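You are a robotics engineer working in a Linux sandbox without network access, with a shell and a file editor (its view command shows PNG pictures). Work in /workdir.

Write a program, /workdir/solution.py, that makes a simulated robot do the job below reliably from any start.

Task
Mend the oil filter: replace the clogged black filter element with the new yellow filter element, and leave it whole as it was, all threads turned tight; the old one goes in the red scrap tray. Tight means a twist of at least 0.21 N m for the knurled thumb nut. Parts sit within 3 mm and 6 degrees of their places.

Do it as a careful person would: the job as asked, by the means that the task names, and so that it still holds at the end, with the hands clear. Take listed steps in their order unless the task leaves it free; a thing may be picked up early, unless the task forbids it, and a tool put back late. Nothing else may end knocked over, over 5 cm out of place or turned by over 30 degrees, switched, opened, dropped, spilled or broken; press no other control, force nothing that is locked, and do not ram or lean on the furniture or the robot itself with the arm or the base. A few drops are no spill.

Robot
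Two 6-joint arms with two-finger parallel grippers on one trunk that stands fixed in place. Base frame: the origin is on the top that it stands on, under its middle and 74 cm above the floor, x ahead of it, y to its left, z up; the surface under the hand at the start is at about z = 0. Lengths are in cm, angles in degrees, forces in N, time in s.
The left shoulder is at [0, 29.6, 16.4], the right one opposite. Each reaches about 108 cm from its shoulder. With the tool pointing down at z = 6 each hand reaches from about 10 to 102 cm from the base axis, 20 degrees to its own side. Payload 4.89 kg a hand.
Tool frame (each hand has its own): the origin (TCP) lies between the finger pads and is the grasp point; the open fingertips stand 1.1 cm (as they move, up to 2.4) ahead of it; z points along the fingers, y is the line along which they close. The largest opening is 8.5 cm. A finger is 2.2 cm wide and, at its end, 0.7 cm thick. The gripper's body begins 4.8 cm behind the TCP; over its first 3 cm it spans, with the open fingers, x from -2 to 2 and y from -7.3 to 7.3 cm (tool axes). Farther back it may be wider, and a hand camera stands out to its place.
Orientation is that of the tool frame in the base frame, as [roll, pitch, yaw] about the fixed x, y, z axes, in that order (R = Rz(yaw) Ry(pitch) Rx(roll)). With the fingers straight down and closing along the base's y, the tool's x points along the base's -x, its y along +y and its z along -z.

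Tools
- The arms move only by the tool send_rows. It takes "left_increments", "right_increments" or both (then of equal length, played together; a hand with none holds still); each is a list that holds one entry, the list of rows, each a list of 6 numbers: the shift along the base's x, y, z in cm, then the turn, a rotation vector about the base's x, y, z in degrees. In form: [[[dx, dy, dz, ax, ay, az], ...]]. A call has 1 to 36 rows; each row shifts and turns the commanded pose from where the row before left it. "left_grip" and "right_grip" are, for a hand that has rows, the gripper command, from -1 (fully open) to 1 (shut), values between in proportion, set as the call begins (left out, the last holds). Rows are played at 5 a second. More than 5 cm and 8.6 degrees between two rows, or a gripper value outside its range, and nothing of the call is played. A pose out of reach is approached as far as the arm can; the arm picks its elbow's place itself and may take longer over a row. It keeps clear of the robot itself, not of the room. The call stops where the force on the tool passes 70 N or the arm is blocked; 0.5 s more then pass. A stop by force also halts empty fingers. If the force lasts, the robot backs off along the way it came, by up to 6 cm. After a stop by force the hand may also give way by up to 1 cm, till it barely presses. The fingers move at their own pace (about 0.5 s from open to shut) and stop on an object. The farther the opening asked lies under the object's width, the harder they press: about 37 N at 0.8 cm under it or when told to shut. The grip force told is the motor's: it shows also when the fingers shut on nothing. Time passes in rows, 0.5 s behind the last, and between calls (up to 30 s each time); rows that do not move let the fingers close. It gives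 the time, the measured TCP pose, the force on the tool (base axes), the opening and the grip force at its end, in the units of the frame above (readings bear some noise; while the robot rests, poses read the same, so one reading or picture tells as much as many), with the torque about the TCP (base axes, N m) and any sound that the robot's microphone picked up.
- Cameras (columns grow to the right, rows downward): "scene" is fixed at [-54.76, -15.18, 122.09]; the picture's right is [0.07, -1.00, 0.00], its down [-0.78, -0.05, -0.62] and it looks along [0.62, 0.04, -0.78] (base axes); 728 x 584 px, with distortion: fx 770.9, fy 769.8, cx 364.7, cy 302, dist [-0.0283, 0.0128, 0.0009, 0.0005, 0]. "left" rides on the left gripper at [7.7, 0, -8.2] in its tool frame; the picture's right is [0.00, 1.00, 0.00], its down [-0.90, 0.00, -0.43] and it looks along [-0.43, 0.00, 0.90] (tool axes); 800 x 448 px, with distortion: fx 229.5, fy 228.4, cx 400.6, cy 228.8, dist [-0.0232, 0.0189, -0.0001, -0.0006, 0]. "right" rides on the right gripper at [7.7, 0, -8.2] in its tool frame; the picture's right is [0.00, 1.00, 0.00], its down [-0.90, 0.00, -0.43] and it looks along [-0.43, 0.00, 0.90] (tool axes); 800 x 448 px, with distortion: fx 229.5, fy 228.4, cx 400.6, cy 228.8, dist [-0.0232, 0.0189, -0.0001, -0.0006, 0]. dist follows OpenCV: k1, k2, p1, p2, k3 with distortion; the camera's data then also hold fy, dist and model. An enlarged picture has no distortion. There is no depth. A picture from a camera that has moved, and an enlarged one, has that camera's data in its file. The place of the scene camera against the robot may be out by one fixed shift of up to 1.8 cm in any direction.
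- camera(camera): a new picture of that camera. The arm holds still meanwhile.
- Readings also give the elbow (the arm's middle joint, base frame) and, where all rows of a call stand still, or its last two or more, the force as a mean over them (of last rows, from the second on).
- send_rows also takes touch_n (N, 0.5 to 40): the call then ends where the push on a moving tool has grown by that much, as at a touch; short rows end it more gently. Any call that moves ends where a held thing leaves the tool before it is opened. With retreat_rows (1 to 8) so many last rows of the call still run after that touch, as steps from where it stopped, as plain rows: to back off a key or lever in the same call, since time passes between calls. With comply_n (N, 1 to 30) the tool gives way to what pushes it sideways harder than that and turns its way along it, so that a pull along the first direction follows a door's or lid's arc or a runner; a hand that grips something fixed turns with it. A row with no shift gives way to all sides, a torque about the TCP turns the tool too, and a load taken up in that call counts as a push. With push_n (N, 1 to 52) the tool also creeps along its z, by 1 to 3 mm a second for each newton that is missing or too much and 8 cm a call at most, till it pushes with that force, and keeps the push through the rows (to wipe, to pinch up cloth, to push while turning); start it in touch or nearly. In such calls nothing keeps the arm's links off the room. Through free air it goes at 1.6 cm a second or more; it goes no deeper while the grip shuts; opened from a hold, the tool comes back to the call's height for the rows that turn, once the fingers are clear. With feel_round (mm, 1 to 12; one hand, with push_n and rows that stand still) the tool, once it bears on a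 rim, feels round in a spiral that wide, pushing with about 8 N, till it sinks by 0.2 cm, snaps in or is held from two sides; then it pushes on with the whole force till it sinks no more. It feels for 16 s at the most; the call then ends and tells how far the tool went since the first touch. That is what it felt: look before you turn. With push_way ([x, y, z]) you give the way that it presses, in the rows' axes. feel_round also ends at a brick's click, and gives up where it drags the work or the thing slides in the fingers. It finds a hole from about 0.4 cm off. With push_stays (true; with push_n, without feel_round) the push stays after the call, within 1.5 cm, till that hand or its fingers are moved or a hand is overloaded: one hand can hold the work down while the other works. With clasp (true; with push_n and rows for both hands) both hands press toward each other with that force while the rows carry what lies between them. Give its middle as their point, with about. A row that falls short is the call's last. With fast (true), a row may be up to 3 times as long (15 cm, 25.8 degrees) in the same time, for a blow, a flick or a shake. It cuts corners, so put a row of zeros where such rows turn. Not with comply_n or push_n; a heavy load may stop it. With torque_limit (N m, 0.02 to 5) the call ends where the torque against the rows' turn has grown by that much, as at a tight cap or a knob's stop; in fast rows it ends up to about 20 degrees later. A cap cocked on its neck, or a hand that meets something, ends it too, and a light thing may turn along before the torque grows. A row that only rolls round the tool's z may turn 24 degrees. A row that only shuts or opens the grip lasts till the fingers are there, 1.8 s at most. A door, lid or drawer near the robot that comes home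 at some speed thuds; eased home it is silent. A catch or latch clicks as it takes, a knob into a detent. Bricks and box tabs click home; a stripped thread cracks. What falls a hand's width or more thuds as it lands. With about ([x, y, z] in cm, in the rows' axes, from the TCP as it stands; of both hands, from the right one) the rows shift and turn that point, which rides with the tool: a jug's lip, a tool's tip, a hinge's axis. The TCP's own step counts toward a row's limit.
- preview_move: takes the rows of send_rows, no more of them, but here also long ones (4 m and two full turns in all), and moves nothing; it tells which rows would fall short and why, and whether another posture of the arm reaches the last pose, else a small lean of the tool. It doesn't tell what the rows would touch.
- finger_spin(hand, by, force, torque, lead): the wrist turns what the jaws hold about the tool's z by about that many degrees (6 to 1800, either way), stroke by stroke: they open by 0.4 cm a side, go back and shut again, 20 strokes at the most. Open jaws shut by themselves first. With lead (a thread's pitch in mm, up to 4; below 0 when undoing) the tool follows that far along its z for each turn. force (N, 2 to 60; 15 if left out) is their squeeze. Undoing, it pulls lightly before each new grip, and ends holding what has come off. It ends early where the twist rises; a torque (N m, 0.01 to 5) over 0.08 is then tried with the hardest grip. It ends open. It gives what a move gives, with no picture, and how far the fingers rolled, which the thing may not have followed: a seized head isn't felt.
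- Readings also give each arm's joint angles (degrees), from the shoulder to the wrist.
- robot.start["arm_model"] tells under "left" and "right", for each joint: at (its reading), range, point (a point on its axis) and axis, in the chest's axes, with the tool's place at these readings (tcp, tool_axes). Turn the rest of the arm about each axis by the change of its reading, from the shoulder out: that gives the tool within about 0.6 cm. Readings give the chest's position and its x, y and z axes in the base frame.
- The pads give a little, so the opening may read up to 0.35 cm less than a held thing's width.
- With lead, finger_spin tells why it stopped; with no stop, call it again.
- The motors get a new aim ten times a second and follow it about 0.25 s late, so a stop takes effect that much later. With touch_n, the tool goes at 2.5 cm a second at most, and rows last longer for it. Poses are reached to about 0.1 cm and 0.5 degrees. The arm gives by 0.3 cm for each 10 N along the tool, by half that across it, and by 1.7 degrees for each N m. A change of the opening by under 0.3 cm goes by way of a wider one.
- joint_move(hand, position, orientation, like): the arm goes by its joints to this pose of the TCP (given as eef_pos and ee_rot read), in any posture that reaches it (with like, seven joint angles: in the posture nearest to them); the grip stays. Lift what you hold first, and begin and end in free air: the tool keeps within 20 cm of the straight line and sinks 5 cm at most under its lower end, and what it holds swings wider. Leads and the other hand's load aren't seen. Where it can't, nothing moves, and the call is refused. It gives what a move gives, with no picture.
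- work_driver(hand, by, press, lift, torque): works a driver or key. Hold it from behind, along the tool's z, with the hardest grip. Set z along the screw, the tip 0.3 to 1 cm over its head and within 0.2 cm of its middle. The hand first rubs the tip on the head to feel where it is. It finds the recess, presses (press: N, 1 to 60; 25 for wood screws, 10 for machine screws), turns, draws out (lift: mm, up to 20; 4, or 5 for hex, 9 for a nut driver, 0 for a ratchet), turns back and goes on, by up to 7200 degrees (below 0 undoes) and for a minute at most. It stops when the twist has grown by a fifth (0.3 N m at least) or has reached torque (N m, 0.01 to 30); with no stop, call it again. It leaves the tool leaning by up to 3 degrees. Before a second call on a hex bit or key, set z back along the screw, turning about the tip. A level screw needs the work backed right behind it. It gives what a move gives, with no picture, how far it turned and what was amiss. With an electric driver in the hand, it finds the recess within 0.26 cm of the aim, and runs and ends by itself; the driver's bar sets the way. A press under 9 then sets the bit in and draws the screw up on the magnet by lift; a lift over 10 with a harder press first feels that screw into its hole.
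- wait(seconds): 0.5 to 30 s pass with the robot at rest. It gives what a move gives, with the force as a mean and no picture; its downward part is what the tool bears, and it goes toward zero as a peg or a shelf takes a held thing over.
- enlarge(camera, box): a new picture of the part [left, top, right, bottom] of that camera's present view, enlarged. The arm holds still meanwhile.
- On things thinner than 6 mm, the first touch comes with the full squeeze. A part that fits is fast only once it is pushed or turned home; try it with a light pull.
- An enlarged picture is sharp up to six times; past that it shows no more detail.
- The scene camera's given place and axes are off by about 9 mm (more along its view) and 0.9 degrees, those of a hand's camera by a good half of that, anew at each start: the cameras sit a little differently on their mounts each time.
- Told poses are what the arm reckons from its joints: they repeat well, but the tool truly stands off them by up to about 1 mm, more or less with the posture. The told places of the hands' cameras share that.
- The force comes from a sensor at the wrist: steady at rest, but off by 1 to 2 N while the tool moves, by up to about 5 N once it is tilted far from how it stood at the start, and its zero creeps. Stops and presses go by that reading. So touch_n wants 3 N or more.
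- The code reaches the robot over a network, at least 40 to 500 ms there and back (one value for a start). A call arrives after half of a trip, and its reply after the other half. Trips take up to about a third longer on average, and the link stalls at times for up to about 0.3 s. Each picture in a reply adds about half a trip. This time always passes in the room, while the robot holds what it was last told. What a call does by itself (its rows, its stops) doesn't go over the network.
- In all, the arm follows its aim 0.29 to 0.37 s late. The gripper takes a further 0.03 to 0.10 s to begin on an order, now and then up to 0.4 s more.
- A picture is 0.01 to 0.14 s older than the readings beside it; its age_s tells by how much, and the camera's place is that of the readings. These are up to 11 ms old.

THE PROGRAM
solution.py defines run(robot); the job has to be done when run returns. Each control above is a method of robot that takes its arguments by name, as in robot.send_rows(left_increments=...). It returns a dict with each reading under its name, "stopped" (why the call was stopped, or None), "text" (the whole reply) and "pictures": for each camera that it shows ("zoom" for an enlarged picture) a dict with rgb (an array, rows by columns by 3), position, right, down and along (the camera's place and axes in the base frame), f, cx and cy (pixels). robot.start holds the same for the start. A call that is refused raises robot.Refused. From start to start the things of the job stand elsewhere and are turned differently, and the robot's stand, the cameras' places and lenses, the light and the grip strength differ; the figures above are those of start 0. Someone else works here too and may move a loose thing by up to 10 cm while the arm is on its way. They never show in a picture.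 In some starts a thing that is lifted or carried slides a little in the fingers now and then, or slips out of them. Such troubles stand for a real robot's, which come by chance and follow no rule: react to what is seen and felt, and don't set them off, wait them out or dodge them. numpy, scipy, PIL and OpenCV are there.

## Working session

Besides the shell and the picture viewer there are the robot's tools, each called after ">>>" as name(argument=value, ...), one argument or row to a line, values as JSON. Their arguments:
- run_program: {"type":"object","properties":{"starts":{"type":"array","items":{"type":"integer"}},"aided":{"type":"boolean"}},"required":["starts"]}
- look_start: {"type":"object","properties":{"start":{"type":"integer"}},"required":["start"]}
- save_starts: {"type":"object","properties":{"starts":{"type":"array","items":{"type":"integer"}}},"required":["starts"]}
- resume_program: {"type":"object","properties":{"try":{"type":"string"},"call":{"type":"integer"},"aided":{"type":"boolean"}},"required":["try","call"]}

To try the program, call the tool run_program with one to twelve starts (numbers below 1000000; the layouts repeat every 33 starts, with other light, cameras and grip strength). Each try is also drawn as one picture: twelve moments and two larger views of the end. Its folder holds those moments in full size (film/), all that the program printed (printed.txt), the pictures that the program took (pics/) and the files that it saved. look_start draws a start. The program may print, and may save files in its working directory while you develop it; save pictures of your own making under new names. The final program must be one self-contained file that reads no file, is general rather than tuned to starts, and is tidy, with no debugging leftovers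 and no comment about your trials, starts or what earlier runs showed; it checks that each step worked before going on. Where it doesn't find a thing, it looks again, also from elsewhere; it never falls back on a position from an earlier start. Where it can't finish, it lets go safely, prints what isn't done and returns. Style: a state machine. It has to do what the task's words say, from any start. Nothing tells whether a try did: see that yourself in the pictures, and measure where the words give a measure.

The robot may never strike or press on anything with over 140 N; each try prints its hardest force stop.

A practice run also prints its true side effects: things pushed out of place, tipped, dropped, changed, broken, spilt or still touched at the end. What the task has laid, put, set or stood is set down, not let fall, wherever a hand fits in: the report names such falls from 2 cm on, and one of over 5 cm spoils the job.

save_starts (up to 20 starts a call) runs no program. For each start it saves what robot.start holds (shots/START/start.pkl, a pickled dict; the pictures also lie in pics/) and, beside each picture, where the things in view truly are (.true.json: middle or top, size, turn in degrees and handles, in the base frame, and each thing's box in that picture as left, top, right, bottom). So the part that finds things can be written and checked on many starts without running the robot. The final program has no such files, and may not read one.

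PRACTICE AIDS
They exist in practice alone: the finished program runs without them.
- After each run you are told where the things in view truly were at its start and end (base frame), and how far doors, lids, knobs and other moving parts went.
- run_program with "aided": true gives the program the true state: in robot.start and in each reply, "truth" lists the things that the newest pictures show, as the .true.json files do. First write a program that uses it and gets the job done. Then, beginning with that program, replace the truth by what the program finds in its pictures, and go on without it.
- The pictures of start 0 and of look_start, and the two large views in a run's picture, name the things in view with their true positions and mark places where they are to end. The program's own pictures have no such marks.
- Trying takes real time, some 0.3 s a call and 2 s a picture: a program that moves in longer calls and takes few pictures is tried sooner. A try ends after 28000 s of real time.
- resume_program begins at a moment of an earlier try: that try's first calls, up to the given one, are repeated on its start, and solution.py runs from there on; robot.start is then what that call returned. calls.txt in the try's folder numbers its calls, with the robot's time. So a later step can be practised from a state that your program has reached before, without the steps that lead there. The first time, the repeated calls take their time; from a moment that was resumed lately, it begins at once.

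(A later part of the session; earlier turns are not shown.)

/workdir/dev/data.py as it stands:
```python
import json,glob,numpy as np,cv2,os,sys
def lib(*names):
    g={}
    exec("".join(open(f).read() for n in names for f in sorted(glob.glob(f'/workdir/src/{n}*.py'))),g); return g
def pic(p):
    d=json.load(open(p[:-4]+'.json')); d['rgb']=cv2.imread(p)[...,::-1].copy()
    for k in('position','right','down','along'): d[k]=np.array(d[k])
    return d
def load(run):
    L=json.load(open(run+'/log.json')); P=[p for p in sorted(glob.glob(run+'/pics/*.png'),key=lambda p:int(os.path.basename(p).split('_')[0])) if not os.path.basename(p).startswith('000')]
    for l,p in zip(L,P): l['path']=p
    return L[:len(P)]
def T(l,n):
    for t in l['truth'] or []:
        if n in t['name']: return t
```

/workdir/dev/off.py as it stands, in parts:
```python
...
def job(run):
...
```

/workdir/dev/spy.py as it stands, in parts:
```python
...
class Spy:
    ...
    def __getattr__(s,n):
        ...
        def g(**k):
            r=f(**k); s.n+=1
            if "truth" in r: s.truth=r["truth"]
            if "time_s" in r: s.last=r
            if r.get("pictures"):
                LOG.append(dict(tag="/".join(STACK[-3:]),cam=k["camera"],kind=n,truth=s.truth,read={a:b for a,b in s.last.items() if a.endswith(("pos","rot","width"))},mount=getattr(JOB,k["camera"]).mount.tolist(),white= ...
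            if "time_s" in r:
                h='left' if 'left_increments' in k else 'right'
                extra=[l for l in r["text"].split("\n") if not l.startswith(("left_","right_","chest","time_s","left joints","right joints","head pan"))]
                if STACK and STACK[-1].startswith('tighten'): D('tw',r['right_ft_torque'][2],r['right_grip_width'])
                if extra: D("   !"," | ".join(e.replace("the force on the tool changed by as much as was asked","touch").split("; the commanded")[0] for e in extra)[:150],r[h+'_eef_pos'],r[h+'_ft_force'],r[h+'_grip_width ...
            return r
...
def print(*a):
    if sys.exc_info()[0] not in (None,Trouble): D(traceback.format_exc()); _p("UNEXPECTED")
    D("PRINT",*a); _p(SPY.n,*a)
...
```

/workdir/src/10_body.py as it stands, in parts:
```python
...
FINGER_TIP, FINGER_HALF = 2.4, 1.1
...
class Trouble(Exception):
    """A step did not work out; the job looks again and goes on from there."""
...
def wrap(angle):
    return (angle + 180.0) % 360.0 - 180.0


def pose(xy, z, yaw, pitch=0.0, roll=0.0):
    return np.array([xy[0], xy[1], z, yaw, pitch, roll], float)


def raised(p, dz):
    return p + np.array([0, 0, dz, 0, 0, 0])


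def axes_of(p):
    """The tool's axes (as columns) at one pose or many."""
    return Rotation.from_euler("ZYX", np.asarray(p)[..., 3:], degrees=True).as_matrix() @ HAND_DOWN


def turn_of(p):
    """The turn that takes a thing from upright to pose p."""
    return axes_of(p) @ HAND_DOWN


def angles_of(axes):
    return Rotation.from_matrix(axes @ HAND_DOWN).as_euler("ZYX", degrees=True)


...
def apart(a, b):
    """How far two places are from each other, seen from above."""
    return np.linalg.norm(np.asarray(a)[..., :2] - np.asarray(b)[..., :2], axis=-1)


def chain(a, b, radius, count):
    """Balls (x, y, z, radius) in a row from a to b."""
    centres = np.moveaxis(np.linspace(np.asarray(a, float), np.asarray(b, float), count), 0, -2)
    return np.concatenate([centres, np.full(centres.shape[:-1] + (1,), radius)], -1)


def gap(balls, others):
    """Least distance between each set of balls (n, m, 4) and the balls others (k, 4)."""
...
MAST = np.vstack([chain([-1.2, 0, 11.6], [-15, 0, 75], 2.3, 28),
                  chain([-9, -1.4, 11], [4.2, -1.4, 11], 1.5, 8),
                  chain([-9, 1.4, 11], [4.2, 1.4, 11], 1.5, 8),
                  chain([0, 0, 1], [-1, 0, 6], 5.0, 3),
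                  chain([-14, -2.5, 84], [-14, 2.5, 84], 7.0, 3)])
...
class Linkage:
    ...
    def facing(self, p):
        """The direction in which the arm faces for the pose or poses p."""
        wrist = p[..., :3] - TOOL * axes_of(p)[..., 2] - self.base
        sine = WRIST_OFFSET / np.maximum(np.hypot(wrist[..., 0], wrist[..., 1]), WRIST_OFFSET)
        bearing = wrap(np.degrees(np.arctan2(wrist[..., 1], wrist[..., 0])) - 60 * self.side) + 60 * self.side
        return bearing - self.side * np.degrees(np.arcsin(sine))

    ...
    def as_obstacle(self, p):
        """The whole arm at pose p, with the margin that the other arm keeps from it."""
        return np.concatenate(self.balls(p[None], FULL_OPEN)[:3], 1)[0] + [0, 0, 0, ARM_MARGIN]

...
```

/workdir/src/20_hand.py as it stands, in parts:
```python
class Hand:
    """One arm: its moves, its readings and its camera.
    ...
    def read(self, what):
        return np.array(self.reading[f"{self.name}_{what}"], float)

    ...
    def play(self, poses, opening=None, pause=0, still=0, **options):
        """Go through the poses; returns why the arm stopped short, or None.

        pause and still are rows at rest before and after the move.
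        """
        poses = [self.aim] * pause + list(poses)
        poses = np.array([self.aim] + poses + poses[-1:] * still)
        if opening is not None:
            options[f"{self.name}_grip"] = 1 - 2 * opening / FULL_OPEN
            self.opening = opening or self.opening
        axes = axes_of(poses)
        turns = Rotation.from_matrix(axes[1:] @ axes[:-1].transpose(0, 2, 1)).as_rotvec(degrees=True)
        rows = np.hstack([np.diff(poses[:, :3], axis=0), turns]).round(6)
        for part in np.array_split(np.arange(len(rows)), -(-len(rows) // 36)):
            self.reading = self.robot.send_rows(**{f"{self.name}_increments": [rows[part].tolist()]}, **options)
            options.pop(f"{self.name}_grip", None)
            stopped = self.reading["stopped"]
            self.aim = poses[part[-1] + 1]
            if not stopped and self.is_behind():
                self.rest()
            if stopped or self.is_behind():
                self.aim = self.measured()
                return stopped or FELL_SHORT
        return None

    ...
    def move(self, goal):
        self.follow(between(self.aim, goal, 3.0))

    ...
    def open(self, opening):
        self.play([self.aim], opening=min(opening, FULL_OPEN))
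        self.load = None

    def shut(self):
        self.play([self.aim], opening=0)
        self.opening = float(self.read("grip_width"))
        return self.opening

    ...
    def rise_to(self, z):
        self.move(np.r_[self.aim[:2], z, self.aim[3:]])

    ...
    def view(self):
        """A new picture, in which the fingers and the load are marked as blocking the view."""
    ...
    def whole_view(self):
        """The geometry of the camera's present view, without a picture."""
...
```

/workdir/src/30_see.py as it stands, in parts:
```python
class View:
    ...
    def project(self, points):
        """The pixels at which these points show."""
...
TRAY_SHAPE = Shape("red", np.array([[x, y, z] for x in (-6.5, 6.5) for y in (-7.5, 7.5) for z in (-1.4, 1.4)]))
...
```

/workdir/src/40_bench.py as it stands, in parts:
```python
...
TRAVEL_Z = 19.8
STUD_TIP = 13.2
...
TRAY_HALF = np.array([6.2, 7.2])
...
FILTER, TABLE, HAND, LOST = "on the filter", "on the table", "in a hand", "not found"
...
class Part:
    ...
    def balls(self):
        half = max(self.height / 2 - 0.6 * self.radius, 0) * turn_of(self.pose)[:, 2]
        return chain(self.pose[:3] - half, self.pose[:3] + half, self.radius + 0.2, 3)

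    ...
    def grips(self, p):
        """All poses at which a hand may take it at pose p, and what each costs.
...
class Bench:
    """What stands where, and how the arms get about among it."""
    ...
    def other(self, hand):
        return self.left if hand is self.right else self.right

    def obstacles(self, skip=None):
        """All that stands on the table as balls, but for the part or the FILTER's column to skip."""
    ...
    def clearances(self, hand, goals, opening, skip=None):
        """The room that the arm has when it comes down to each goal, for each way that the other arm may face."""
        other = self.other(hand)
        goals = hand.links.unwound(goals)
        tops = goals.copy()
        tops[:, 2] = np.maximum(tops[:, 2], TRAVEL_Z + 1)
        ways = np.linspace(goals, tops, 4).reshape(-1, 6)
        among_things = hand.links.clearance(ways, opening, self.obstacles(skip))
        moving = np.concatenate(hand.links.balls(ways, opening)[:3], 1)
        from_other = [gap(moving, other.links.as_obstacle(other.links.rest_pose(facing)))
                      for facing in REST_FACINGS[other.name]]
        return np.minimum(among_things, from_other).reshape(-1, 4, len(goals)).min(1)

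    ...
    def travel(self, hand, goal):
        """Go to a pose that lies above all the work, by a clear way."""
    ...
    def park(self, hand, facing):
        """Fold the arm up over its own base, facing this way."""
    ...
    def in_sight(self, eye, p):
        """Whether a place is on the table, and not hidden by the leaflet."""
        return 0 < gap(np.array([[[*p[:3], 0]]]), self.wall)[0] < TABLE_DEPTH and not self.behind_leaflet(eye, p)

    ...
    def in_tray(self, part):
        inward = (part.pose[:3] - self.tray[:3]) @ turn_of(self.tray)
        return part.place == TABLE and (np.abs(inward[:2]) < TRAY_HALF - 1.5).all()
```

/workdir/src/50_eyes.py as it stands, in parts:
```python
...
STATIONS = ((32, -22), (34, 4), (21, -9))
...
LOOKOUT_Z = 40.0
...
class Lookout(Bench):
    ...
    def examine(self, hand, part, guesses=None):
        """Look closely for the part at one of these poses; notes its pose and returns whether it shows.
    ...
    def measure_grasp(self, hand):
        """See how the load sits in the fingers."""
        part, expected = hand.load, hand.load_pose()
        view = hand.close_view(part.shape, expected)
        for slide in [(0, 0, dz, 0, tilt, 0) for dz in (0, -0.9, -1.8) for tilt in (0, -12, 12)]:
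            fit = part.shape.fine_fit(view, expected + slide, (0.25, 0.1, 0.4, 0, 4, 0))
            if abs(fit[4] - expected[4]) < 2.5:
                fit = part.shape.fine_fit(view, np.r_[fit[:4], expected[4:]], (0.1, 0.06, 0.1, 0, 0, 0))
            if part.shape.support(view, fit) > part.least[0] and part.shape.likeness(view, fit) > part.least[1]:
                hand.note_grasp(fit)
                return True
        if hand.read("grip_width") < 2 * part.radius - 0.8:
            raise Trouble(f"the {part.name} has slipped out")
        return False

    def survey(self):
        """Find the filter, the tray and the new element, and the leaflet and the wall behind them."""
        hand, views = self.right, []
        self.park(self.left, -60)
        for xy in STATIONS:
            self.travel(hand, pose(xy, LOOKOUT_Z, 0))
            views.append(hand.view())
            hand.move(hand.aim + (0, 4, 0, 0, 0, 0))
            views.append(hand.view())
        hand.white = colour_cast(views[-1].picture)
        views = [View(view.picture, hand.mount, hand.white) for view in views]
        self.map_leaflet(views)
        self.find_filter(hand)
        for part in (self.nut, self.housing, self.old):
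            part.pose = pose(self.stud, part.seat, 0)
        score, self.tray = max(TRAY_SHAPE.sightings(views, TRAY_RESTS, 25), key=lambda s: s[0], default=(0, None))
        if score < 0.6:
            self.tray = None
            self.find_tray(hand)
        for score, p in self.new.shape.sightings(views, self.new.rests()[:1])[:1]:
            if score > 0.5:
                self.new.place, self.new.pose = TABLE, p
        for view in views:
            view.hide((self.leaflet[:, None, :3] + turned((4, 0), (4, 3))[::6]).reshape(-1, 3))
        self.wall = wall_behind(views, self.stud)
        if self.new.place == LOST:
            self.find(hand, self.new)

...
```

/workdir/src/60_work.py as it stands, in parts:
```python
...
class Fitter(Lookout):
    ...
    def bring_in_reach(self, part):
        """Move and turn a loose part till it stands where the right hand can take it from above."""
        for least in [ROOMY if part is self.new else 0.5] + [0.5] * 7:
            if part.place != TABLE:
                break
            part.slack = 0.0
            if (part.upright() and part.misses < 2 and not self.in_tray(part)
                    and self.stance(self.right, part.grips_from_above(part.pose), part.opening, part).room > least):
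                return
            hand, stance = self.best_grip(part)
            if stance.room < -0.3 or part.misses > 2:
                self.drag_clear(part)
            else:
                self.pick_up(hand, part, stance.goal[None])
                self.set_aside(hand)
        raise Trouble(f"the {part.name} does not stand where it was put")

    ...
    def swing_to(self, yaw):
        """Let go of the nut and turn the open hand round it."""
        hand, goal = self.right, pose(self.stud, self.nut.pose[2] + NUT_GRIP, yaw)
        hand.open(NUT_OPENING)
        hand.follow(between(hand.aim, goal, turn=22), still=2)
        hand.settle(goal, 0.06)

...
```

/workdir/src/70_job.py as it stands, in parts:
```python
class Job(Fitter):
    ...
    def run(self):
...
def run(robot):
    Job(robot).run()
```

View /workdir/dev/a.png

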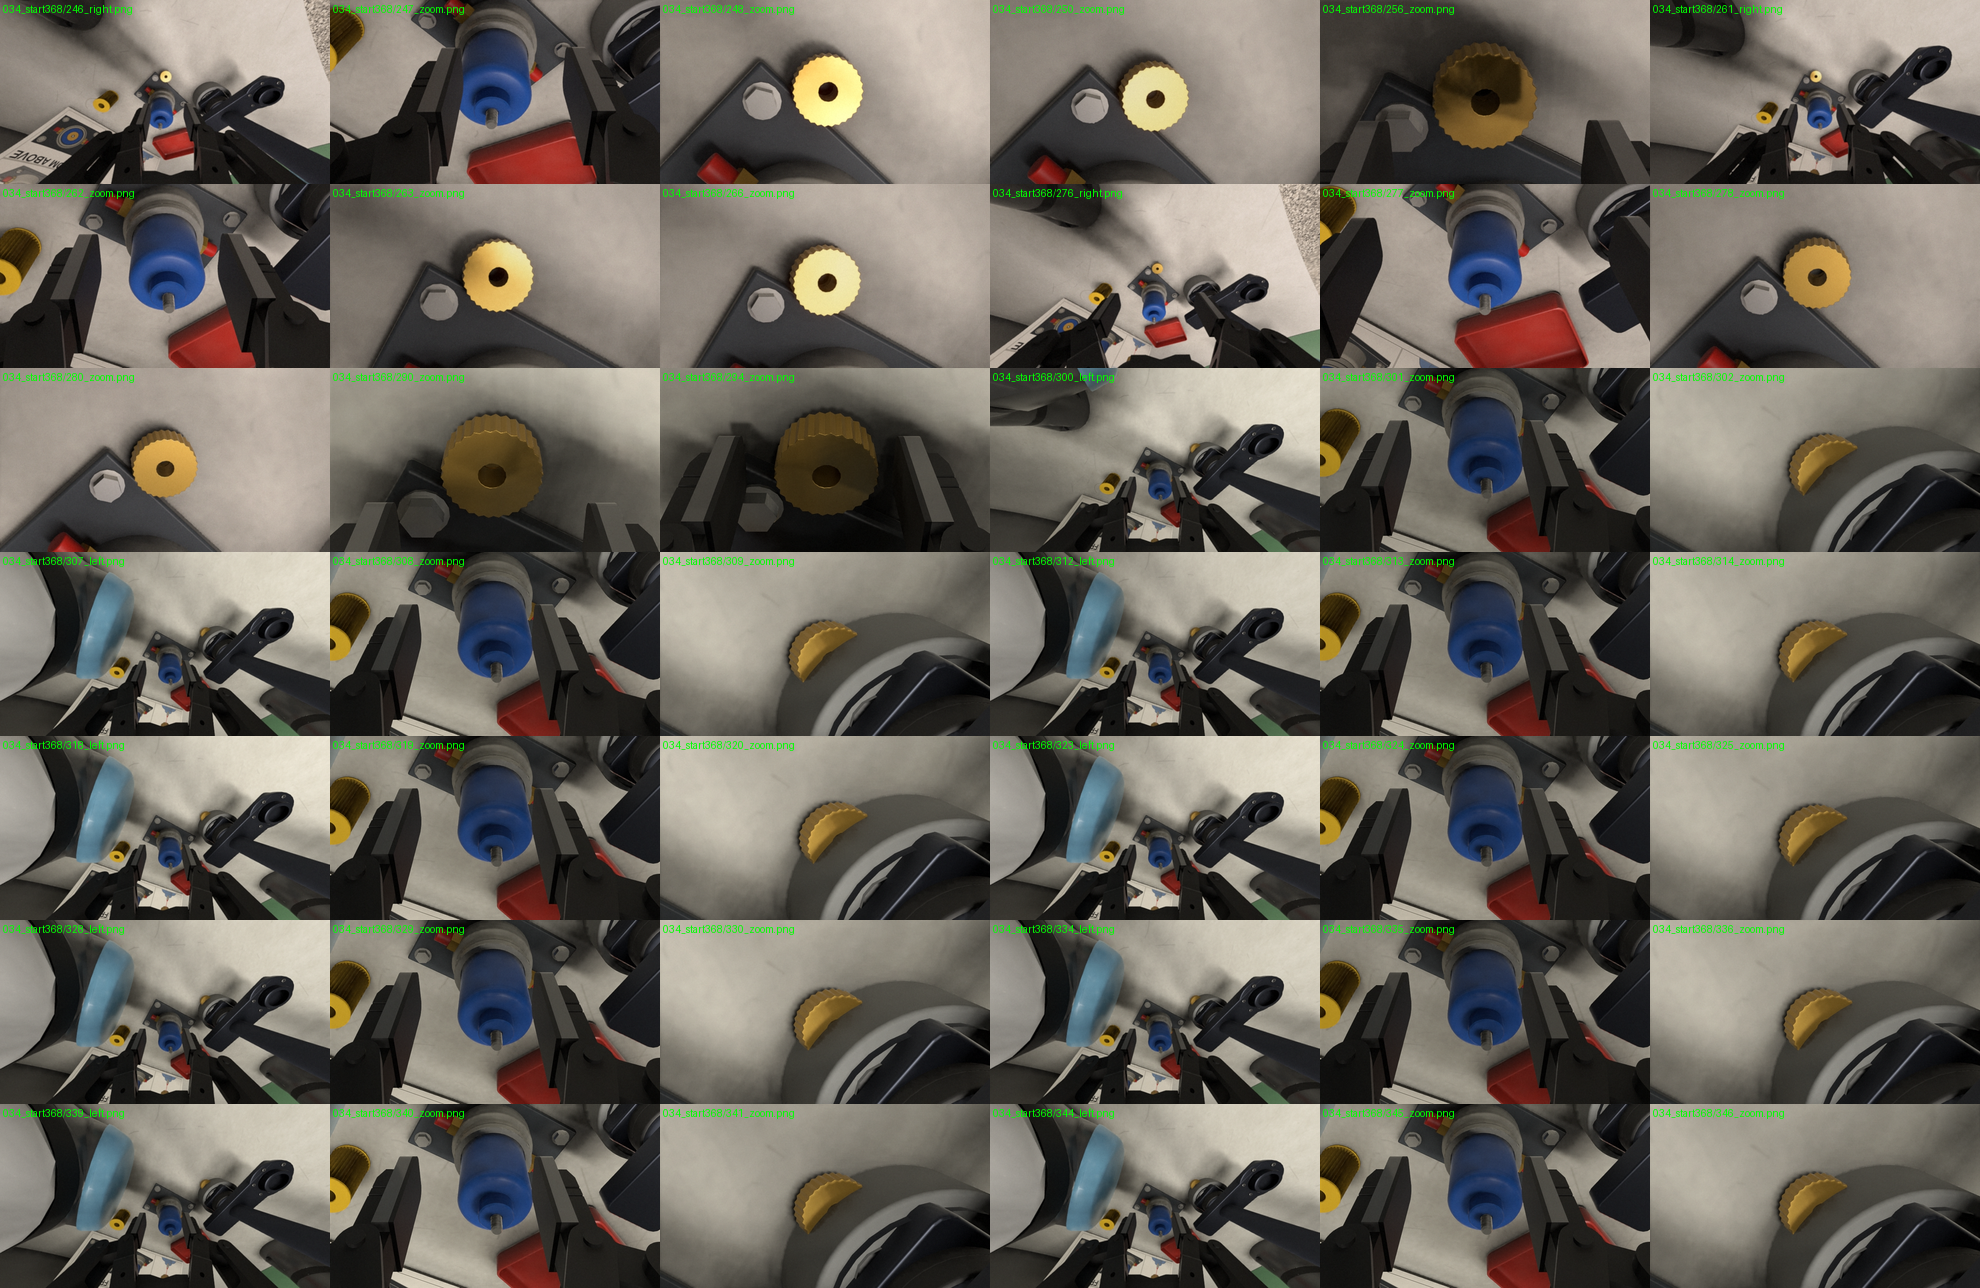

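```bash
cd /workdir
nproc; free -g | head -2; cat dev/off.py; cat dev/eval_spots.py | head -50; ls shots | wc -l; ls shots | head -50 | tr '\n' ' '
```

```text
2
               total        used        free      shared  buff/cache   available
Mem:               3           0           3           0           0           3
import sys,pickle,time; sys.path.insert(0,'/workdir/dev')
from data import *
g=lib('10','20','30','40','50','60','70'); globals().update(g)
np.set_printoptions(precision=2,suppress=True,linewidth=200)
class R:
    start=pickle.load(open('/workdir/shots/0/start.pkl','rb'))
def job(run):
    J=Job(R); L=load(run)
    J.stud=np.array([T(l,'hous') for l in L if T(l,'hous')][0]['centre'][:2])
    t=[t for l in L for t in l['truth'] if 'tray' in t['name'] and 'centre' in t][0]; J.tray=pose(t['centre'],1.4,t['yaw'])
    e=[T(l,'yellow') for l in L if T(l,'yellow')][0]; J.new.pose=pose(e['centre'],2.9,0); J.new.place=TABLE
    J.left.aim=J.left.links.rest_pose(-45); J.left.resting=-45
    views=[View(pic(l['path']),np.zeros(6),np.ones(3)) for l in L[:6]]
    J.map_leaflet(views)
    for view in views: view.hide((J.leaflet[:, None, :3] + turned((4, 0), (4, 3))[::6]).reshape(-1, 3))
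    J.wall=wall_behind(views,J.stud)
    return J
exec(open('/workdir/dev/off.py').read())
import glob
from multiprocessing import Pool
def one(run):
    try: J=job(run)
    except Exception as e: return run+' '+repr(e)
    out=[run.split('/')[-1],'L%d'%(int(run.split('start')[-1])%33)]
    t=time.time()
    def put(hand,part,lean=0):
        hand.load=part; part.place=HAND; hand.grasp=np.array([0,0,-part.grip,-lean])
        try: xy,goals=J.free_spot(hand,0)
        except Trouble as e: out.append(str(e)); return
        s=J.stance(hand,goals,part.opening); hand.load=None
        part.place=TABLE; part.pose=pose(xy,part.middle(0),0); out.append(f"{part.name[:3]} {xy} {s.room:.1f}")
    retake=lambda p:J.stance(J.right,p.grips_from_above(p.pose),p.opening,p).room
    if retake(J.new)<=ROOMY:
        h,s=J.best_grip(J.new); out.append(f"relay {h.name} {s.room:.1f} {J.new.slack}"); J.new.slack=0
        put(h,J.new,s.goal[4])
    put(J.right,J.nut); put(J.right,J.housing)
    out.append('retake '+' '.join('%.1f'%retake(p) for p in (J.new,J.housing,J.nut)))
    J.right.load=J.old; J.right.grasp=np.array([0,0,-1.9,0])
    shifts = np.array([[x, y, 0] for x in (0, -2.2, 2.2) for y in (0, -3, 3)]) @ turn_of(J.tray).T
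    goals = np.vstack([J.set_downs(J.right, J.tray[:3] + shift, 3.3) for shift in shifts])
    out.append('tray %.1f'%J.stance(J.right,goals,J.old.opening).room)
    out.append('stud %.1f'%J.stance(J.right,J.set_downs(J.right,J.stud,7.1),8.2,FILTER).room)
    return ' '.join(out)+' %.0fs'%(time.time()-t)
runs=[r for r in sorted(glob.glob('/workdir/runs/0*_start*')) if os.path.exists(r+'/log.json') and r.split('/')[-1][:3] in sys.argv[1:]]
for r in Pool(os.cpu_count()).map(one,runs): print(r)
40
0 1 10 11 12 13 14 15 16 17 18 19 2 20 21 22 23 24 25 26 27 28 29 3 30 31 32 33 34 35 36 37 38 39 4 5 6 7 8 9 
```

```bash
cd /workdir; cat > dev/scenes.py <<'E'
exec(open('/workdir/dev/off.py').read())
import glob,os
S={}
for r in sorted(glob.glob('/workdir/runs/0*_start*'))[::-1]:
    n=int(r.split('start')[-1])%33
    if n in S or not os.path.exists(r+'/log.json') or int(r.split('/')[-1][:3])<14: continue
    try: J=job(r)
    except Exception as e: print(r,repr(e)); continue
    S[n]=dict(stud=J.stud,tray=J.tray,new=J.new.pose,leaflet=J.leaflet,wall=J.wall,run=r)
print(sorted(S),len(S)); pickle.dump(S,open('/workdir/dev/scenes.pkl','wb'))
E
python3 dev/scenes.py; python3 - <<'E'
import pickle
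s=pickle.load(open('/workdir/shots/0/start.pkl','rb')); print(s.keys())
E
cat dev/data.py | head -30
```

```text
[0, 1, 2, 3, 4, 5, 6, 7, 8, 9, 10, 11, 12, 13, 14, 15, 16, 17, 18, 19, 20, 21, 22, 23, 24, 25, 26, 27, 28, 29, 30, 31, 32] 33
dict_keys(['stopped', 'text', 'time_s', 'left_eef_pos', 'left_ee_rot', 'left_ft_force', 'left_ft_torque', 'left_grip_width', 'left_gripper_force', 'left_joint angles', 'left_elbow', 'right_eef_pos', 'right_ee_rot', 'right_ft_force', 'right_ft_torque', 'right_grip_width', 'right_gripper_force', 'right_joint angles', 'right_elbow', 'chest position', 'chest axes', 'pictures', 'arm_model'])
import json,glob,numpy as np,cv2,os,sys
def lib(*names):
    g={}
    exec("".join(open(f).read() for n in names for f in sorted(glob.glob(f'/workdir/src/{n}*.py'))),g); return g
def pic(p):
    d=json.load(open(p[:-4]+'.json')); d['rgb']=cv2.imread(p)[...,::-1].copy()
    for k in('position','right','down','along'): d[k]=np.array(d[k])
    return d
def load(run):
    L=json.load(open(run+'/log.json')); P=[p for p in sorted(glob.glob(run+'/pics/*.png'),key=lambda p:int(os.path.basename(p).split('_')[0])) if not os.path.basename(p).startswith('000')]
    for l,p in zip(L,P): l['path']=p
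    return L[:len(P)]
def T(l,n):
    for t in l['truth'] or []:
        if n in t['name']: return t
```

```bash
cd /workdir; grep -n -B4 -A6 "fell short" runs/030_start234/detail.txt | cut -c1-260 | head -60; grep -h "   !" runs/0[23]*/detail.txt | sed 's/^[ 0-9.]*! //; s/\[.*//; s/[0-9.]\+/N/g' | sort | uniq -c | sort -rn | head -30
```

```text
94-215  437.6      measure_grasp right True [  0.61  -0.08  -2.12 134.89] [ 28.05 -34.06   1.59] sup 0.98 lik 0.93 ERR [ 0.05  0.14 -0.01] 90 
95-215  437.6     lower right -0.01 [ 1.9 -0.4  1.5] sup 0 lik 0 
96-217  441.5        ! right hand out of reach, approached as far as the arm can: row 5 (row 5: the arm would meet the robot's body; short by 2.9 cm and 0.0 degrees) [28.45, -35.91, 13.84] [1.3, 0.6, 0.5] 5.59
97-217  441.5     FELL SHORT 6 [ 28.47 -35.94  19.8  105.8  -44.8   -0.6 ] [ 28.45 -35.91  13.84 105.7  -44.8   -0.6 ] [1.3 0.6 0.5] [-48.9, -23.6, 0.0, 140.3, 75.1, 71.9, -161.4]
98:217  441.5  PRINT Trouble: the right arm stopped: fell short.
99-217  441.5  recover
100-219  443.9      ! right hand out of reach, approached as far as the arm can: row 1 (row 1: the arm would meet the robot's body; short by 1.0 cm and 0.0 degrees) [28.45, -35.92, 13.84] [1.1, 1.0, 0.6] 5.59
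101-219  443.9   FELL SHORT 6 [ 28.45 -35.91  19.8  105.7  -44.8   -0.6 ] [ 28.45 -35.92  13.84 105.7  -44.8   -0.6 ] [1.1 1.  0.6] [-48.9, -23.5, 0.0, 140.3, 75.1, 71.9, -161.4]
102-219  443.9  remove_nut
103-219  443.9   bring_in_reach thumb nut
104-219  443.9    pick_up right thumb nut [[ 27.75 -33.01   2.72 105.8   45.     0.  ]]
105-220  445.1         ! right hand out of reach, approached as far as the arm can: row 1 (row 1: the arm would meet the robot's body; short by 3.0 cm and 0.0 degrees) [28.45, -35.92, 13.84] [1.2, 0.5, 0.6] 5.59
106-220  445.1      FELL SHORT 2 [ 28.45 -35.92  19.8  105.7  -44.8   -0.6 ] [ 28.45 -35.92  13.84 105.7  -44.8   -0.6 ] [1.2 0.5 0.6] [-48.9, -23.5, 0.0, 140.3, 75.1, 71.9, -161.4]
107:220  445.1  PRINT Trouble: the right arm stopped: fell short.
108-220  445.1  recover
109-222  447.6      ! right hand out of reach, approached as far as the arm can: row 1 (row 1: the arm would meet the robot's body; short by 1.0 cm and 0.0 degrees) [28.45, -35.92, 13.84] [1.1, 0.6, 0.5] 5.59
110-222  447.6   FELL SHORT 6 [ 28.45 -35.92  19.8  105.7  -44.8   -0.6 ] [ 28.45 -35.92  13.84 105.7  -44.8   -0.6 ] [1.1 0.6 0.5] [-49.0, -23.5, 0.0, 140.3, 75.1, 71.9, -161.4]
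111-222  447.6  remove_nut
112-222  447.6   bring_in_reach thumb nut
113-222  447.6    pick_up right thumb nut [[ 27.75 -33.01   2.72 105.8   45.     0.  ]]
114-223  448.8         ! right hand out of reach, approached as far as the arm can: row 1 (row 1: the arm would meet the robot's body; short by 3.0 cm and 0.0 degrees) [28.45, -35.92, 13.84] [1.4, 0.3, 0.3] 5.59
115-223  448.8      FELL SHORT 2 [ 28.45 -35.92  19.8  105.7  -44.8   -0.6 ] [ 28.45 -35.92  13.84 105.7  -44.8   -0.6 ] [1.4 0.3 0.3] [-48.9, -23.5, 0.0, 140.3, 75.1, 71.9, -161.4]
116:223  448.8  PRINT Trouble: the right arm stopped: fell short.
117-223  448.8  recover
118-225  451.3      ! right hand out of reach, approached as far as the arm can: row 1 (row 1: the arm would meet the robot's body; short by 1.0 cm and 0.0 degrees) [28.45, -35.92, 13.84] [1.3, -0.1, 1.0] 5.59
119-225  451.3   FELL SHORT 6 [ 28.45 -35.92  19.8  105.7  -44.8   -0.6 ] [ 28.45 -35.92  13.84 105.7  -44.8   -0.6 ] [ 1.3 -0.1  1. ] [-49.0, -23.5, 0.0, 140.3, 75.1, 71.9, -161.4]
120-225  451.3  remove_nut
121-225  451.3   bring_in_reach thumb nut
122-225  451.3    pick_up right thumb nut [[ 27.75 -33.01   2.72 105.8   45.     0.  ]]
123-226  452.5         ! right hand out of reach, approached as far as the arm can: row 1 (row 1: the arm would meet the robot's body; short by 3.0 cm and 0.0 degrees) [28.45, -35.92, 13.84] [1.1, 0.1, 0.8] 5.59
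124-226  452.5      FELL SHORT 2 [ 28.45 -35.92  19.8  105.7  -44.8   -0.6 ] [ 28.45 -35.92  13.84 105.8  -44.8   -0.6 ] [1.1 0.1 0.8] [-48.9, -23.5, 0.0, 140.3, 75.1, 71.9, -161.4]
125:226  452.5  PRINT Trouble: the right arm stopped: fell short.
126-226  452.5  recover
127-228  455.0      ! right hand out of reach, approached as far as the arm can: row 1 (row 1: the arm would meet the robot's body; short by 1.0 cm and 0.0 degrees) [28.45, -35.92, 13.84] [1.3, 0.2, 0.3] 5.59
128-228  455.0   FELL SHORT 6 [ 28.45 -35.92  19.8  105.8  -44.8   -0.6 ] [ 28.45 -35.92  13.84 105.7  -44.8   -0.6 ] [1.3 0.2 0.3] [-48.9, -23.5, 0.0, 140.3, 75.1, 71.9, -161.4]
129-228  455.0  remove_nut
130-228  455.0   bring_in_reach thumb nut
131-228  455.0    pick_up right thumb nut [[ 27.75 -33.01   2.72 105.8   45.     0.  ]]
132-229  456.2         ! right hand out of reach, approached as far as the arm can: row 1 (row 1: the arm would meet the robot's body; short by 3.0 cm and 0.0 degrees) [28.45, -35.92, 13.84] [1.3, -0.1, 0.5] 5.59
133-229  456.2      FELL SHORT 2 [ 28.45 -35.92  19.8  105.7  -44.8   -0.6 ] [ 28.45 -35.92  13.84 105.7  -44.8   -0.6 ] [ 1.3 -0.1  0.5] [-49.0, -23.5, 0.0, 140.3, 75.1, 71.9, -161.4]
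134:229  456.2  PRINT Trouble: the right arm stopped: fell short.
135-229  456.2  recover
136-231  458.7      ! right hand out of reach, approached as far as the arm can: row 1 (row 1: the arm would meet the robot's body; short by 1.0 cm and 0.0 degrees) [28.45, -35.92, 13.84] [1.5, 0.2, 0.2] 5.59
137-231  458.7   FELL SHORT 6 [ 28.45 -35.92  19.8  105.7  -44.8   -0.6 ] [ 28.45 -35.92  13.84 105.8  -44.8   -0.6 ] [1.5 0.2 0.2] [-48.9, -23.5, 0.0, 140.3, 75.1, 71.9, -161.4]
138-231  458.7  remove_nut
139-231  458.7   bring_in_reach thumb nut
140-231  458.7    pick_up right thumb nut [[ 27.75 -33.01   2.72 105.8   45.     0.  ]]
141-232  459.9         ! right hand out of reach, approached as far as the arm can: row 1 (row 1: the arm would meet the robot's body; short by 3.0 cm and 0.0 degrees) [28.45, -35.92, 13.84] [1.5, -0.1, 0.4] 5.59
142-232  459.9      FELL SHORT 2 [ 28.45 -35.92  19.8  105.8  -44.8   -0.6 ] [ 28.45 -35.92  13.84 105.7  -44.8   -0.6 ] [ 1.5 -0.1  0.4] [-49.0, -23.5, 0.0, 140.3, 75.1, 71.9, -161.4]
143:232  459.9  PRINT Trouble: the right arm stopped: fell short.
144-232  459.9  recover
145-234  462.4      ! right hand out of reach, approached as far as the arm can: row 1 (row 1: the arm would meet the robot's body; short by 1.0 cm and 0.0 degrees) [28.45, -35.92, 13.84] [1.7, -0.3, 0.5] 5.59
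146-234  462.4   FELL SHORT 6 [ 28.45 -35.92  19.8  105.7  -44.8   -0.6 ] [ 28.45 -35.92  13.84 105.7  -44.8   -0.6 ] [ 1.7 -0.3  0.5] [-48.9, -23.5, 0.0, 140.3, 75.1, 71.9, -161.4]
147-234  462.4  remove_nut
148-234  462.4   bring_in_reach thumb nut
149-234  462.4    pick_up right thumb nut [[ 27.75 -33.01   2.72 105.8   45.     0.  ]]
150-235  463.6         ! right hand out of reach, approached as far as the arm can: row 1 (row 1: the arm would meet the robot's body; short by 3.0 cm and 0.0 degrees) [28.45, -35.92, 13.84] [1.8, 0.0, 0.6] 5.59
151-235  463.6      FELL SHORT 2 [ 28.45 -35.92  19.8  105.7  -44.8   -0.6 ] [ 28.45 -35.92  13.84 105.7  -44.8   -0.6 ] [1.8 0.  0.6] [-49.0, -23.5, 0.0, 140.3, 75.1, 71.9, -161.4]
152:235  463.6  PRINT Trouble: the right arm stopped: fell short.
153-235  463.6  recover
    436 stopped in row N (right hand): touch 
    276 stops so far: N, the hardest at N N 
     53 the right tool went since the first touch: 
     52 stopped in row N (right hand): the torque grew by the amount asked 
     50 heard: thud 
     48 stopped in row N (left hand): touch 
     27 right hand out of reach, approached as far as the arm can: row N (row N: the arm would meet the robot's body; short by N cm and N degrees) 
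     23 stopped in row N (right hand): the held thing left the tool 
     17 the right forearm leant on something, up to N N | hardest press of base, trunk or arm so far: N N | stops so far: N 
      9 heard: thud | stopped in row N (right hand): the held thing left the tool 
      8 the right forearm leant on something, up to N N | hardest press of base, trunk or arm so far: N N | stops so far: N | stopped in row N (right hand): 
      8 the right forearm leant on something, up to N N | hardest press of base, trunk or arm so far: N N | stops so far: N | stopped in row N (right hand) 
      6 stops so far: N, the hardest at N N | stopped in row N (right hand): touch 
      6 heard: thud, thud 
      4 heard: thud | stopped in row N (left hand): the held thing left the tool 
      3 heard: thud, thud, thud 
      3 heard: thud | stops so far: N, the hardest at N N 
      2 stopped in row N (left hand): the held thing left the tool 
      1 the right forearm leant on something, up to N N | hardest press of base, trunk or arm so far: N N | stops so far: N | stopped in row N (right hand 
      1 stops so far: N, the hardest at N N | stopped in row N (right hand): the torque grew by the amount asked 
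      1 stops so far: N, the hardest at N N | stopped in row N (right hand): the force on the tool passed its limit at N N (the readings are from after the 
      1 stops so far: N, the hardest at N N | stopped in row N (left hand): touch 
      1 left hand out of reach, approached as far as the arm can: row N (row N: the arm would meet the robot's body; short by N cm and N degrees) | stops  
      1 heard: thud | stops so far: N, the hardest at N N | stopped in row N (right hand): the held thing left the tool 
      1 hardest press of base, trunk or arm so far: N N | stops so far: N 
```

```bash
cd /workdir; cat > dev/fuzz.py <<'E'
"""Offline logic fuzz: kinematic fake robot, mocked vision, random slips and moves.  usage: fuzz.py from to [slip] [v]"""
import os; os.environ['OMP_NUM_THREADS']=os.environ['OPENBLAS_NUM_THREADS']='1'
import sys,pickle,time,traceback,collections; sys.path.insert(0,'/workdir/dev')
from data import *
g=lib('10','20','30','40','50','60','70'); globals().update(g)
np.set_printoptions(precision=1,suppress=True,linewidth=200)
SC=pickle.load(open('/workdir/dev/scenes.pkl','rb'))
VERB='v' in sys.argv
def to_pose(c,a):
    pitch=np.degrees(np.arccos(np.clip(a[2],-1,1))); return pose(c,c[2],np.degrees(np.arctan2(a[1],a[0])) if 1<pitch<179 else 0,pitch)
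class Refused(Exception): pass
class Fake:
    Refused=Refused
    def __init__(s,seed,slip):
        s.rng=np.random.default_rng(seed); s.slip=slip; s.layout=seed%33; s.sc=sc=SC[s.layout]
        s.start=pickle.load(open(f'/workdir/shots/{s.layout}/start.pkl','rb'))
        s.W=W=Bench(s); W.stud,W.tray,W.leaflet,W.wall=sc['stud'].copy(),sc['tray'].copy(),sc['leaflet'],sc['wall']
        W.new.place,W.new.pose=TABLE,sc['new'].copy()
        for p in W.parts[:3]: p.pose=pose(W.stud,p.seat,0)
        s.H={'left':W.left,'right':W.right}; s.width={'left':8.5,'right':8.5}; s.cmd=dict(s.width); s.held={'left':None,'right':None}
        s.events=[]; s.n=0; s.turns=6.3*360; s.slips=0; s.moves=0; s.log=[]; s.maxslips=s.rng.integers(1,5); s.maxmoves=s.rng.integers(0,3)
    def ev(s,*a):
        s.events.append(a[0]); s.say('EVENT',*a,'|',stack())
    def say(s,*a): s.log.append(' '.join(map(str,(s.n,)+a)))
    def truth(s,part): return next(p for p in s.W.parts if p.name==part.name)
    def reply(s,stopped=None):
        r={'stopped':stopped}
        for n,h in s.H.items():
            r[n+'_eef_pos']=h.aim[:3].copy(); r[n+'_ee_rot']=Rotation.from_matrix(axes_of(h.aim)).as_euler('xyz',degrees=True)
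            r[n+'_grip_width']=s.width[n]; r[n+'_gripper_force']=37 if s.cmd[n]<0.01 else 0
            r[n+'_ft_force']=np.zeros(3); r[n+'_ft_torque']=np.zeros(3)
        return r
    def wait(s,seconds): s.n+=1; return s.reply()
    def free(s,p,far=0.0):
        W=s.W; o=W.obstacles(p); o=o[o[:,2]<8]; o=o[len(MAST[MAST[:,2]<8]):]
        o=np.vstack([o,[[0,0,1,4.0]]]+[[[*h.links.base[:2],1,7.5]] for h in s.H.values()])
        o[:,3]-=0.3
        return gap(p.balls()[None],o)[0]>far and W.in_sight(np.r_[W.stud,30],p.pose) and p.pose[0]>-18 and abs(p.pose[1])<52
    def scatter(s,p,xy,scale):
        for k in range(3000):
            pitch=s.rng.choice([0,90,180],p=[.3,.6,.1]) if p.bulk else s.rng.choice([0,90],p=[.3,.7])
            a=s.rng.uniform(0,6.283); d=s.rng.exponential(scale)+k/100
            p.place=TABLE; p.pose=pose(xy[:2]+d*np.array([np.cos(a),np.sin(a)]),p.middle(pitch),s.rng.uniform(-180,180) if pitch==90 else 0,pitch)
            if s.W.in_tray(p): p.pose[2]+=0.4
            if s.free(p): return
    def release(s,n):
        p=s.held[n][0]; s.held[n]=None; W=s.W
        if apart(p.pose,W.stud)<0.6 and p.pose[4]<10:
            p.place=FILTER; p.pose=pose(W.stud,p.pose[2] if p is W.nut else p.seat,0); return
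        pitch=round(p.pose[4]/90)*90; floor=0.4*bool(np.all(np.abs((p.pose[:3]-W.tray[:3])@turn_of(W.tray))[:2]<TRAY_HALF))
        if p.pose[2]-p.middle(pitch)-floor>1.9: s.ev('let fall',p.name,p.pose); s.scatter(p,p.pose,3); return
        p.place=TABLE; p.pose=pose(p.pose,p.middle(pitch)+floor,p.pose[3],pitch)
    def floor(s,p):
        W=s.W
        if apart(p.pose,W.stud)<0.6: return 13.75 if p is W.nut else p.seat
        tray=np.all(np.abs((p.pose[:3]-W.tray[:3])@turn_of(W.tray))[:2]<TRAY_HALF)
        return p.middle(p.pose[4])+0.4*tray
    def someone(s,p):
        if s.moves<s.maxmoves and s.rng.random()<0.25 and p.place==TABLE:
            old=p.pose.copy(); s.moves+=1
            for _ in range(200):
                a=s.rng.uniform(0,6.283); p.pose=old+np.r_[s.rng.uniform(3,10)*np.array([np.cos(a),np.sin(a)]),0,0,0,0]
                if s.free(p,1.0) and not s.W.in_tray(p): s.say('MOVED',p.name,p.pose); return
            p.pose=old
    def send_rows(s,touch_n=None,**k):
        s.n+=1
        if s.n>2500: raise SystemExit('too many calls')
        n='left' if 'left_increments' in k else 'right'; h=s.H[n]; o=s.W.other(h); W=s.W
        rows=np.array(k[n+'_increments'][0]); stopped=None
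        tilt=np.linalg.norm(np.cross(rows[:,3:],axes_of(h.aim)[:,2]),axis=1); ang=np.linalg.norm(rows[:,3:],axis=1)
        if len(rows)>36 or (np.linalg.norm(rows[:,:3],axis=1)>5).any() or (ang>np.where((tilt<0.3)&(np.linalg.norm(rows[:,:3],axis=1)<0.1),24,8.6)).any():
            s.ev('refused',n); raise Refused('row steps farther than a row can')
        if n+'_grip' in k:
            s.cmd[n]=c=(1-k[n+'_grip'])/2*8.5
            if s.held[n]:
                if c>s.width[n]: s.release(n); s.width[n]=c
            else:
                if c<0.01:
                    for p in W.parts:
                        if p.place==HAND or (p.place==FILTER and any(q.place==FILTER and q.seat>p.seat for q in W.parts)): continue
                        rel=(p.pose[:3]-h.aim[:3])@axes_of(h.aim)
                        if abs(rel[1])<0.8 and np.linalg.norm(rel)<p.height/2+2.3 and s.width[n]>2*p.radius:
                            if p is W.nut and p.place==FILTER and s.turns>0: c=3.2; break
                            s.held[n]=(p,rel*(1,0,1),turn_of(p.pose)[:,2]@axes_of(h.aim)); p.place=HAND; c=2*p.radius; break
                s.width[n]=c
        poses=[]; x,A=h.aim[:3],axes_of(h.aim)
        for r in rows:
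            x=x+r[:3]; A=Rotation.from_rotvec(r[3:],degrees=True).as_matrix()@A; a=angles_of(A); prev=poses[-1] if poses else h.aim
            a[0]=prev[3]+wrap(a[0]-prev[3]); poses.append(np.r_[x,a])
        poses=np.array(poses)
        if np.abs(rows).max()<1e-6: return s.reply()
        inner,middle,hand,reach=h.links.balls(poses,s.width[n])
        moving=np.concatenate([inner[:,6:],middle,hand],1)
        own=(np.linalg.norm(hand[:,:,None,:3]-inner[:,None,:,:3],axis=3)-hand[:,:,None,3]-inner[:,None,:,3]).min((1,2))
        bad={'other arm':gap(moving,o.links.as_obstacle(o.aim))<-0.5,'mast':gap(moving,MAST)<-0.4,'own':own<1.7,'joint':np.abs(poses[:,3]-h.links.facing(poses))>175}
        things={'leaflet':gap(moving,W.leaflet)<-1.2,'wall':gap(moving,W.wall)<-1.0}
        for p in W.parts:
            if p.place==TABLE: things[p.name]=gap(moving[:,:-8],p.balls())<-1.0
        top=max([0.5]+[p.radius for p in W.parts if p.place==FILTER])
        things['filter']=gap(moving[:,:-8],chain((*W.stud,5),(*W.stud,STUD_TIP-top),top,7))<-0.8
        seen=set(); carry=s.held[n] and len(rows)>2 and s.slips<s.maxslips and s.rng.random()<s.slip; when=s.rng.integers(len(rows))
        for i,p in enumerate(poses):
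            why=[w for w in bad if bad[w][i]]
            if why: s.ev('fell short: '+why[0],n,p); break
            if s.held[n]:
                q,rel,ax=s.held[n]; A=axes_of(p); old=q.pose; q.pose=to_pose(p[:3]+A@rel,A@ax)
                if p[2]<h.aim[2]-0.01 and q.pose[2]<s.floor(q)-1e-6 and touch_n:
                    dz=s.floor(q)-q.pose[2]; q.pose[2]+=dz; h.aim=raised(p,dz); stopped='touch'; break
                for w,b in [('leaflet',W.leaflet),('mast',MAST)]+[(t.name,t.balls()) for t in W.parts if t.place==TABLE]:
                    if gap(q.balls()[None],b)[0]<-1.0 and ('load',w) not in seen: seen.add(('load',w)); s.ev('load hits '+w,q.name,q.pose)
                if carry and i==when and q.pose[2]>s.floor(q)+1.5:
                    s.held[n]=None; s.width[n]=0; s.slips+=1; s.scatter(q,q.pose,1+q.pose[2]/3); s.say('SLIP',q.name,q.pose,'|',stack())
                    h.aim=p; stopped='the held thing left the tool'; break
            elif s.width[n]<0.5 and touch_n and p[2]<h.aim[2]:
                t=[q for q in W.parts if q.place==TABLE and apart(q.pose,p)<q.radius and p[2]-FINGER_TIP<q.top()]
                if t: s.pressed=t[0]; h.aim=p; stopped='touch'; break
            elif getattr(s,'pressed',None):
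                if p[2]>h.aim[2]+0.2: s.pressed=None
                else: s.pressed.pose[:2]+=p[:2]-h.aim[:2]
            h.aim=p
            for w in things:
                if things[w][i] and w not in seen: seen.add(w); s.ev('arm hits '+w,n,p)
        return s.reply(stopped)
def stack(): return '/'.join(f.name for f in traceback.extract_stack() if f.filename=='<string>' and f.name not in('run','attempt','play','follow'))
class Eye:
    def __init__(s,hand): s.hand=hand; s.v=hand.whole_view(); s.position=s.v.position; s.picture=None
    def sees(s,p):
        px=s.v.project(p[:3]); F=s.hand.robot
        block=np.vstack([F.W.leaflet,MAST[MAST[:,2]>8],F.W.other(F.H[s.hand.name]).balls()-(0,0,0,3)])
        return (px>15).all() and (px<s.v.size-15).all() and (p[:3]-s.position)@s.v.axes[2]>3 and gap(chain(s.position,p[:3],0,30)[None],block)[0]>-0.5
    def is_bare(s,xy,r): return all(apart(p.pose,xy)>r+p.radius for p in s.hand.robot.W.parts if p.place==TABLE)
Hand.view=lambda h:Eye(h)
Hand.close_view=lambda h,*a:Eye(h)
TRAY_SHAPE.likeness=lambda v,p:1.0
g['colour_cast']=lambda p:np.ones(3)
class FJ(Job):
    def __init__(s,F): super().__init__(F); s.F=F
    def survey(s):
        s.park(s.left,-60)
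        for xy in STATIONS: s.travel(s.right,pose(xy,LOOKOUT_Z,0)); s.right.move(s.right.aim+(0,4,0,0,0,0))
        W=s.F.W; s.stud,s.tray,s.leaflet,s.wall=W.stud.copy(),W.tray.copy(),W.leaflet,W.wall
        for p,q in zip(s.parts,W.parts): p.pose,p.place=q.pose.copy(),q.place
    def learn_camera(s,*a): return s.stud
    def find_tray(s,hand): pass
    def examine(s,hand,part,guesses=None):
        t=s.F.truth(part)
        if t.place==HAND or not Eye(hand).sees(t.pose): return False
        for p in [part.pose] if guesses is None else guesses:
            if np.linalg.norm(p[:3]-t.pose[:3])<2 and abs(turn_of(p)[:,2]@turn_of(t.pose)[:,2])>0.7:
                q=t.pose.copy()
                if not part.bulk:
                    if q[4]>160: q[3:5]=0
                    elif q[4]>20 and turn_of(p)[:,2]@turn_of(q)[:,2]<0: q[3]=wrap(q[3]+180)
                if q[4]%180<1 or q[4]>179: q[3]=p[3]
                part.pose=q; return True
        return False
    def likely_poses(s,part,view):
        t=s.F.truth(part)
        if view.sees(t.pose) and s.F.rng.random()<0.8: yield [t.pose.copy()]
    def measure_grasp(s,hand):
        held=s.F.held[hand.name]
        if not held: raise Trouble('slipped out')
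        return True
    def pick_up(s,hand,part,grips):
        s.F.someone(s.F.truth(part)); s.F.say('pick_up',hand.name,part.name,part.pose,grips[0] if len(grips)==1 else '',part.slack); return super().pick_up(hand,part,grips)
    def drag_clear(s,part): s.F.say('drag_clear',part.name,part.pose); return super().drag_clear(part)
    def pull_at_nut(s):
        s.right.shut(); return 9.0 if s.F.turns>0 else 0.0
    def turn_nut(s,by,**o):
        F=s.F
        if F.held['right']: F.release('right'); F.turns=1
        super().turn_nut(by); F.turns-=by; F.turns=min(max(F.turns,0),6.3*360); F.W.nut.pose[2]=13.65-0.8*F.turns/(6.3*360)
        return F.turns>=6.3*360
    def tighten(s,yaw): s.swing_to(yaw+25); s.right.rise_to(TRAVEL_Z); return 0.4
def one(a):
    seed,slip=a; F=Fake(seed,slip); t=time.time()
    def pr(*a):
        F.say(*a)
        if sys.exc_info()[0] not in (None,Trouble,Refused): F.ev('EXCEPTION',traceback.format_exc())
    g['print']=pr
    try: FJ(F).run()
    except SystemExit as e: F.ev(str(e))
    W=F.W; ok=all(p.place==FILTER for p in (W.nut,W.housing,W.new)) and W.in_tray(W.old) and F.log[-1].split()[1]=='Done:'
    open(f'/tmp/fuzz/{seed}.txt','w').write('\n'.join(F.log)+'\n')
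    last=[l for l in F.log if 'Trouble' in l][-1:] if not ok else ''
    return seed,ok,F.slips,F.n,dict(collections.Counter(F.events)),last,round(time.time()-t)
if __name__=='__main__':
    os.makedirs('/tmp/fuzz',exist_ok=True)
    from multiprocessing import Pool
    a,b=int(sys.argv[1]),int(sys.argv[2]); slip=float(sys.argv[3]) if len(sys.argv)>3 else 0.08
    seeds=range(a,b) if b>a else [int(x) for x in sys.argv[4:] if x!='v']
    good=tot=slips=0; E=collections.Counter()
    for r in Pool(2).imap_unordered(one,[(s,slip) for s in seeds]):
        tot+=1; good+=r[1]; slips+=r[2]; E.update(r[4].keys())
        if not r[1] or r[4] or VERB: print('L%d'%(r[0]%33),*r,flush=True)
    print('ok',good,'of',tot,'slips',slips,dict(E))
E
time python3 dev/fuzz.py 0 8 0.08 v 2>&1 | tail -30 | cut -c1-250
```

```text
L1 1 True 2 268 {}  5
L0 0 True 3 281 {'arm hits wall': 2}  10
L2 2 True 2 324 {}  16
L3 3 True 2 304 {}  12
L5 5 True 3 354 {}  11
L4 4 True 2 327 {}  14
L6 6 True 2 265 {}  11
L7 7 True 1 268 {}  13
ok 8 of 8 slips 17 {'arm hits wall': 1}
real	0m48.412s
user	1m13.016s
sys	0m2.812s
```

```bash
cd /workdir; time timeout 570 python3 dev/fuzz.py 8 90 0.08 2>&1 | cut -c1-330
```

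```text
L12 12 True 2 281 {'arm hits wall': 1}  17
L17 17 True 1 241 {'arm hits wall': 1}  7
L23 23 False 1 77 {} ['76 Trouble: no room for the left hand.'] 7
L0 33 True 2 312 {'arm hits wall': 2}  13
L2 35 True 0 262 {'fell short: other arm': 6}  11
L12 45 False 1 106 {'arm hits wall': 1, 'fell short: other arm': 1, 'refused': 14} ['106 Trouble: row steps farther than a row can.'] 9
L17 50 True 2 261 {'arm hits wall': 1}  11
L26 59 False 3 164 {} ['163 Trouble: no room for the right hand.'] 12
L0 66 True 1 285 {'arm hits wall': 2}  11
L3 69 False 1 104 {'fell short: other arm': 13} ['103 Trouble: the right arm stopped: it fell short.'] 6
L4 70 True 3 365 {'fell short: mast': 3}  19
L12 78 True 3 328 {'arm hits wall': 1}  27
L16 82 False 1 214 {'fell short: mast': 10} ['212 Trouble: the right arm stopped: it fell short.'] 5
L17 83 True 3 288 {'arm hits wall': 1}  15
ok 77 of 82 slips 136 {'arm hits wall': 8, 'fell short: other arm': 3, 'refused': 1, 'fell short: mast': 2}
real	6m6.529s
user	10m38.395s
sys	0m26.083s
```

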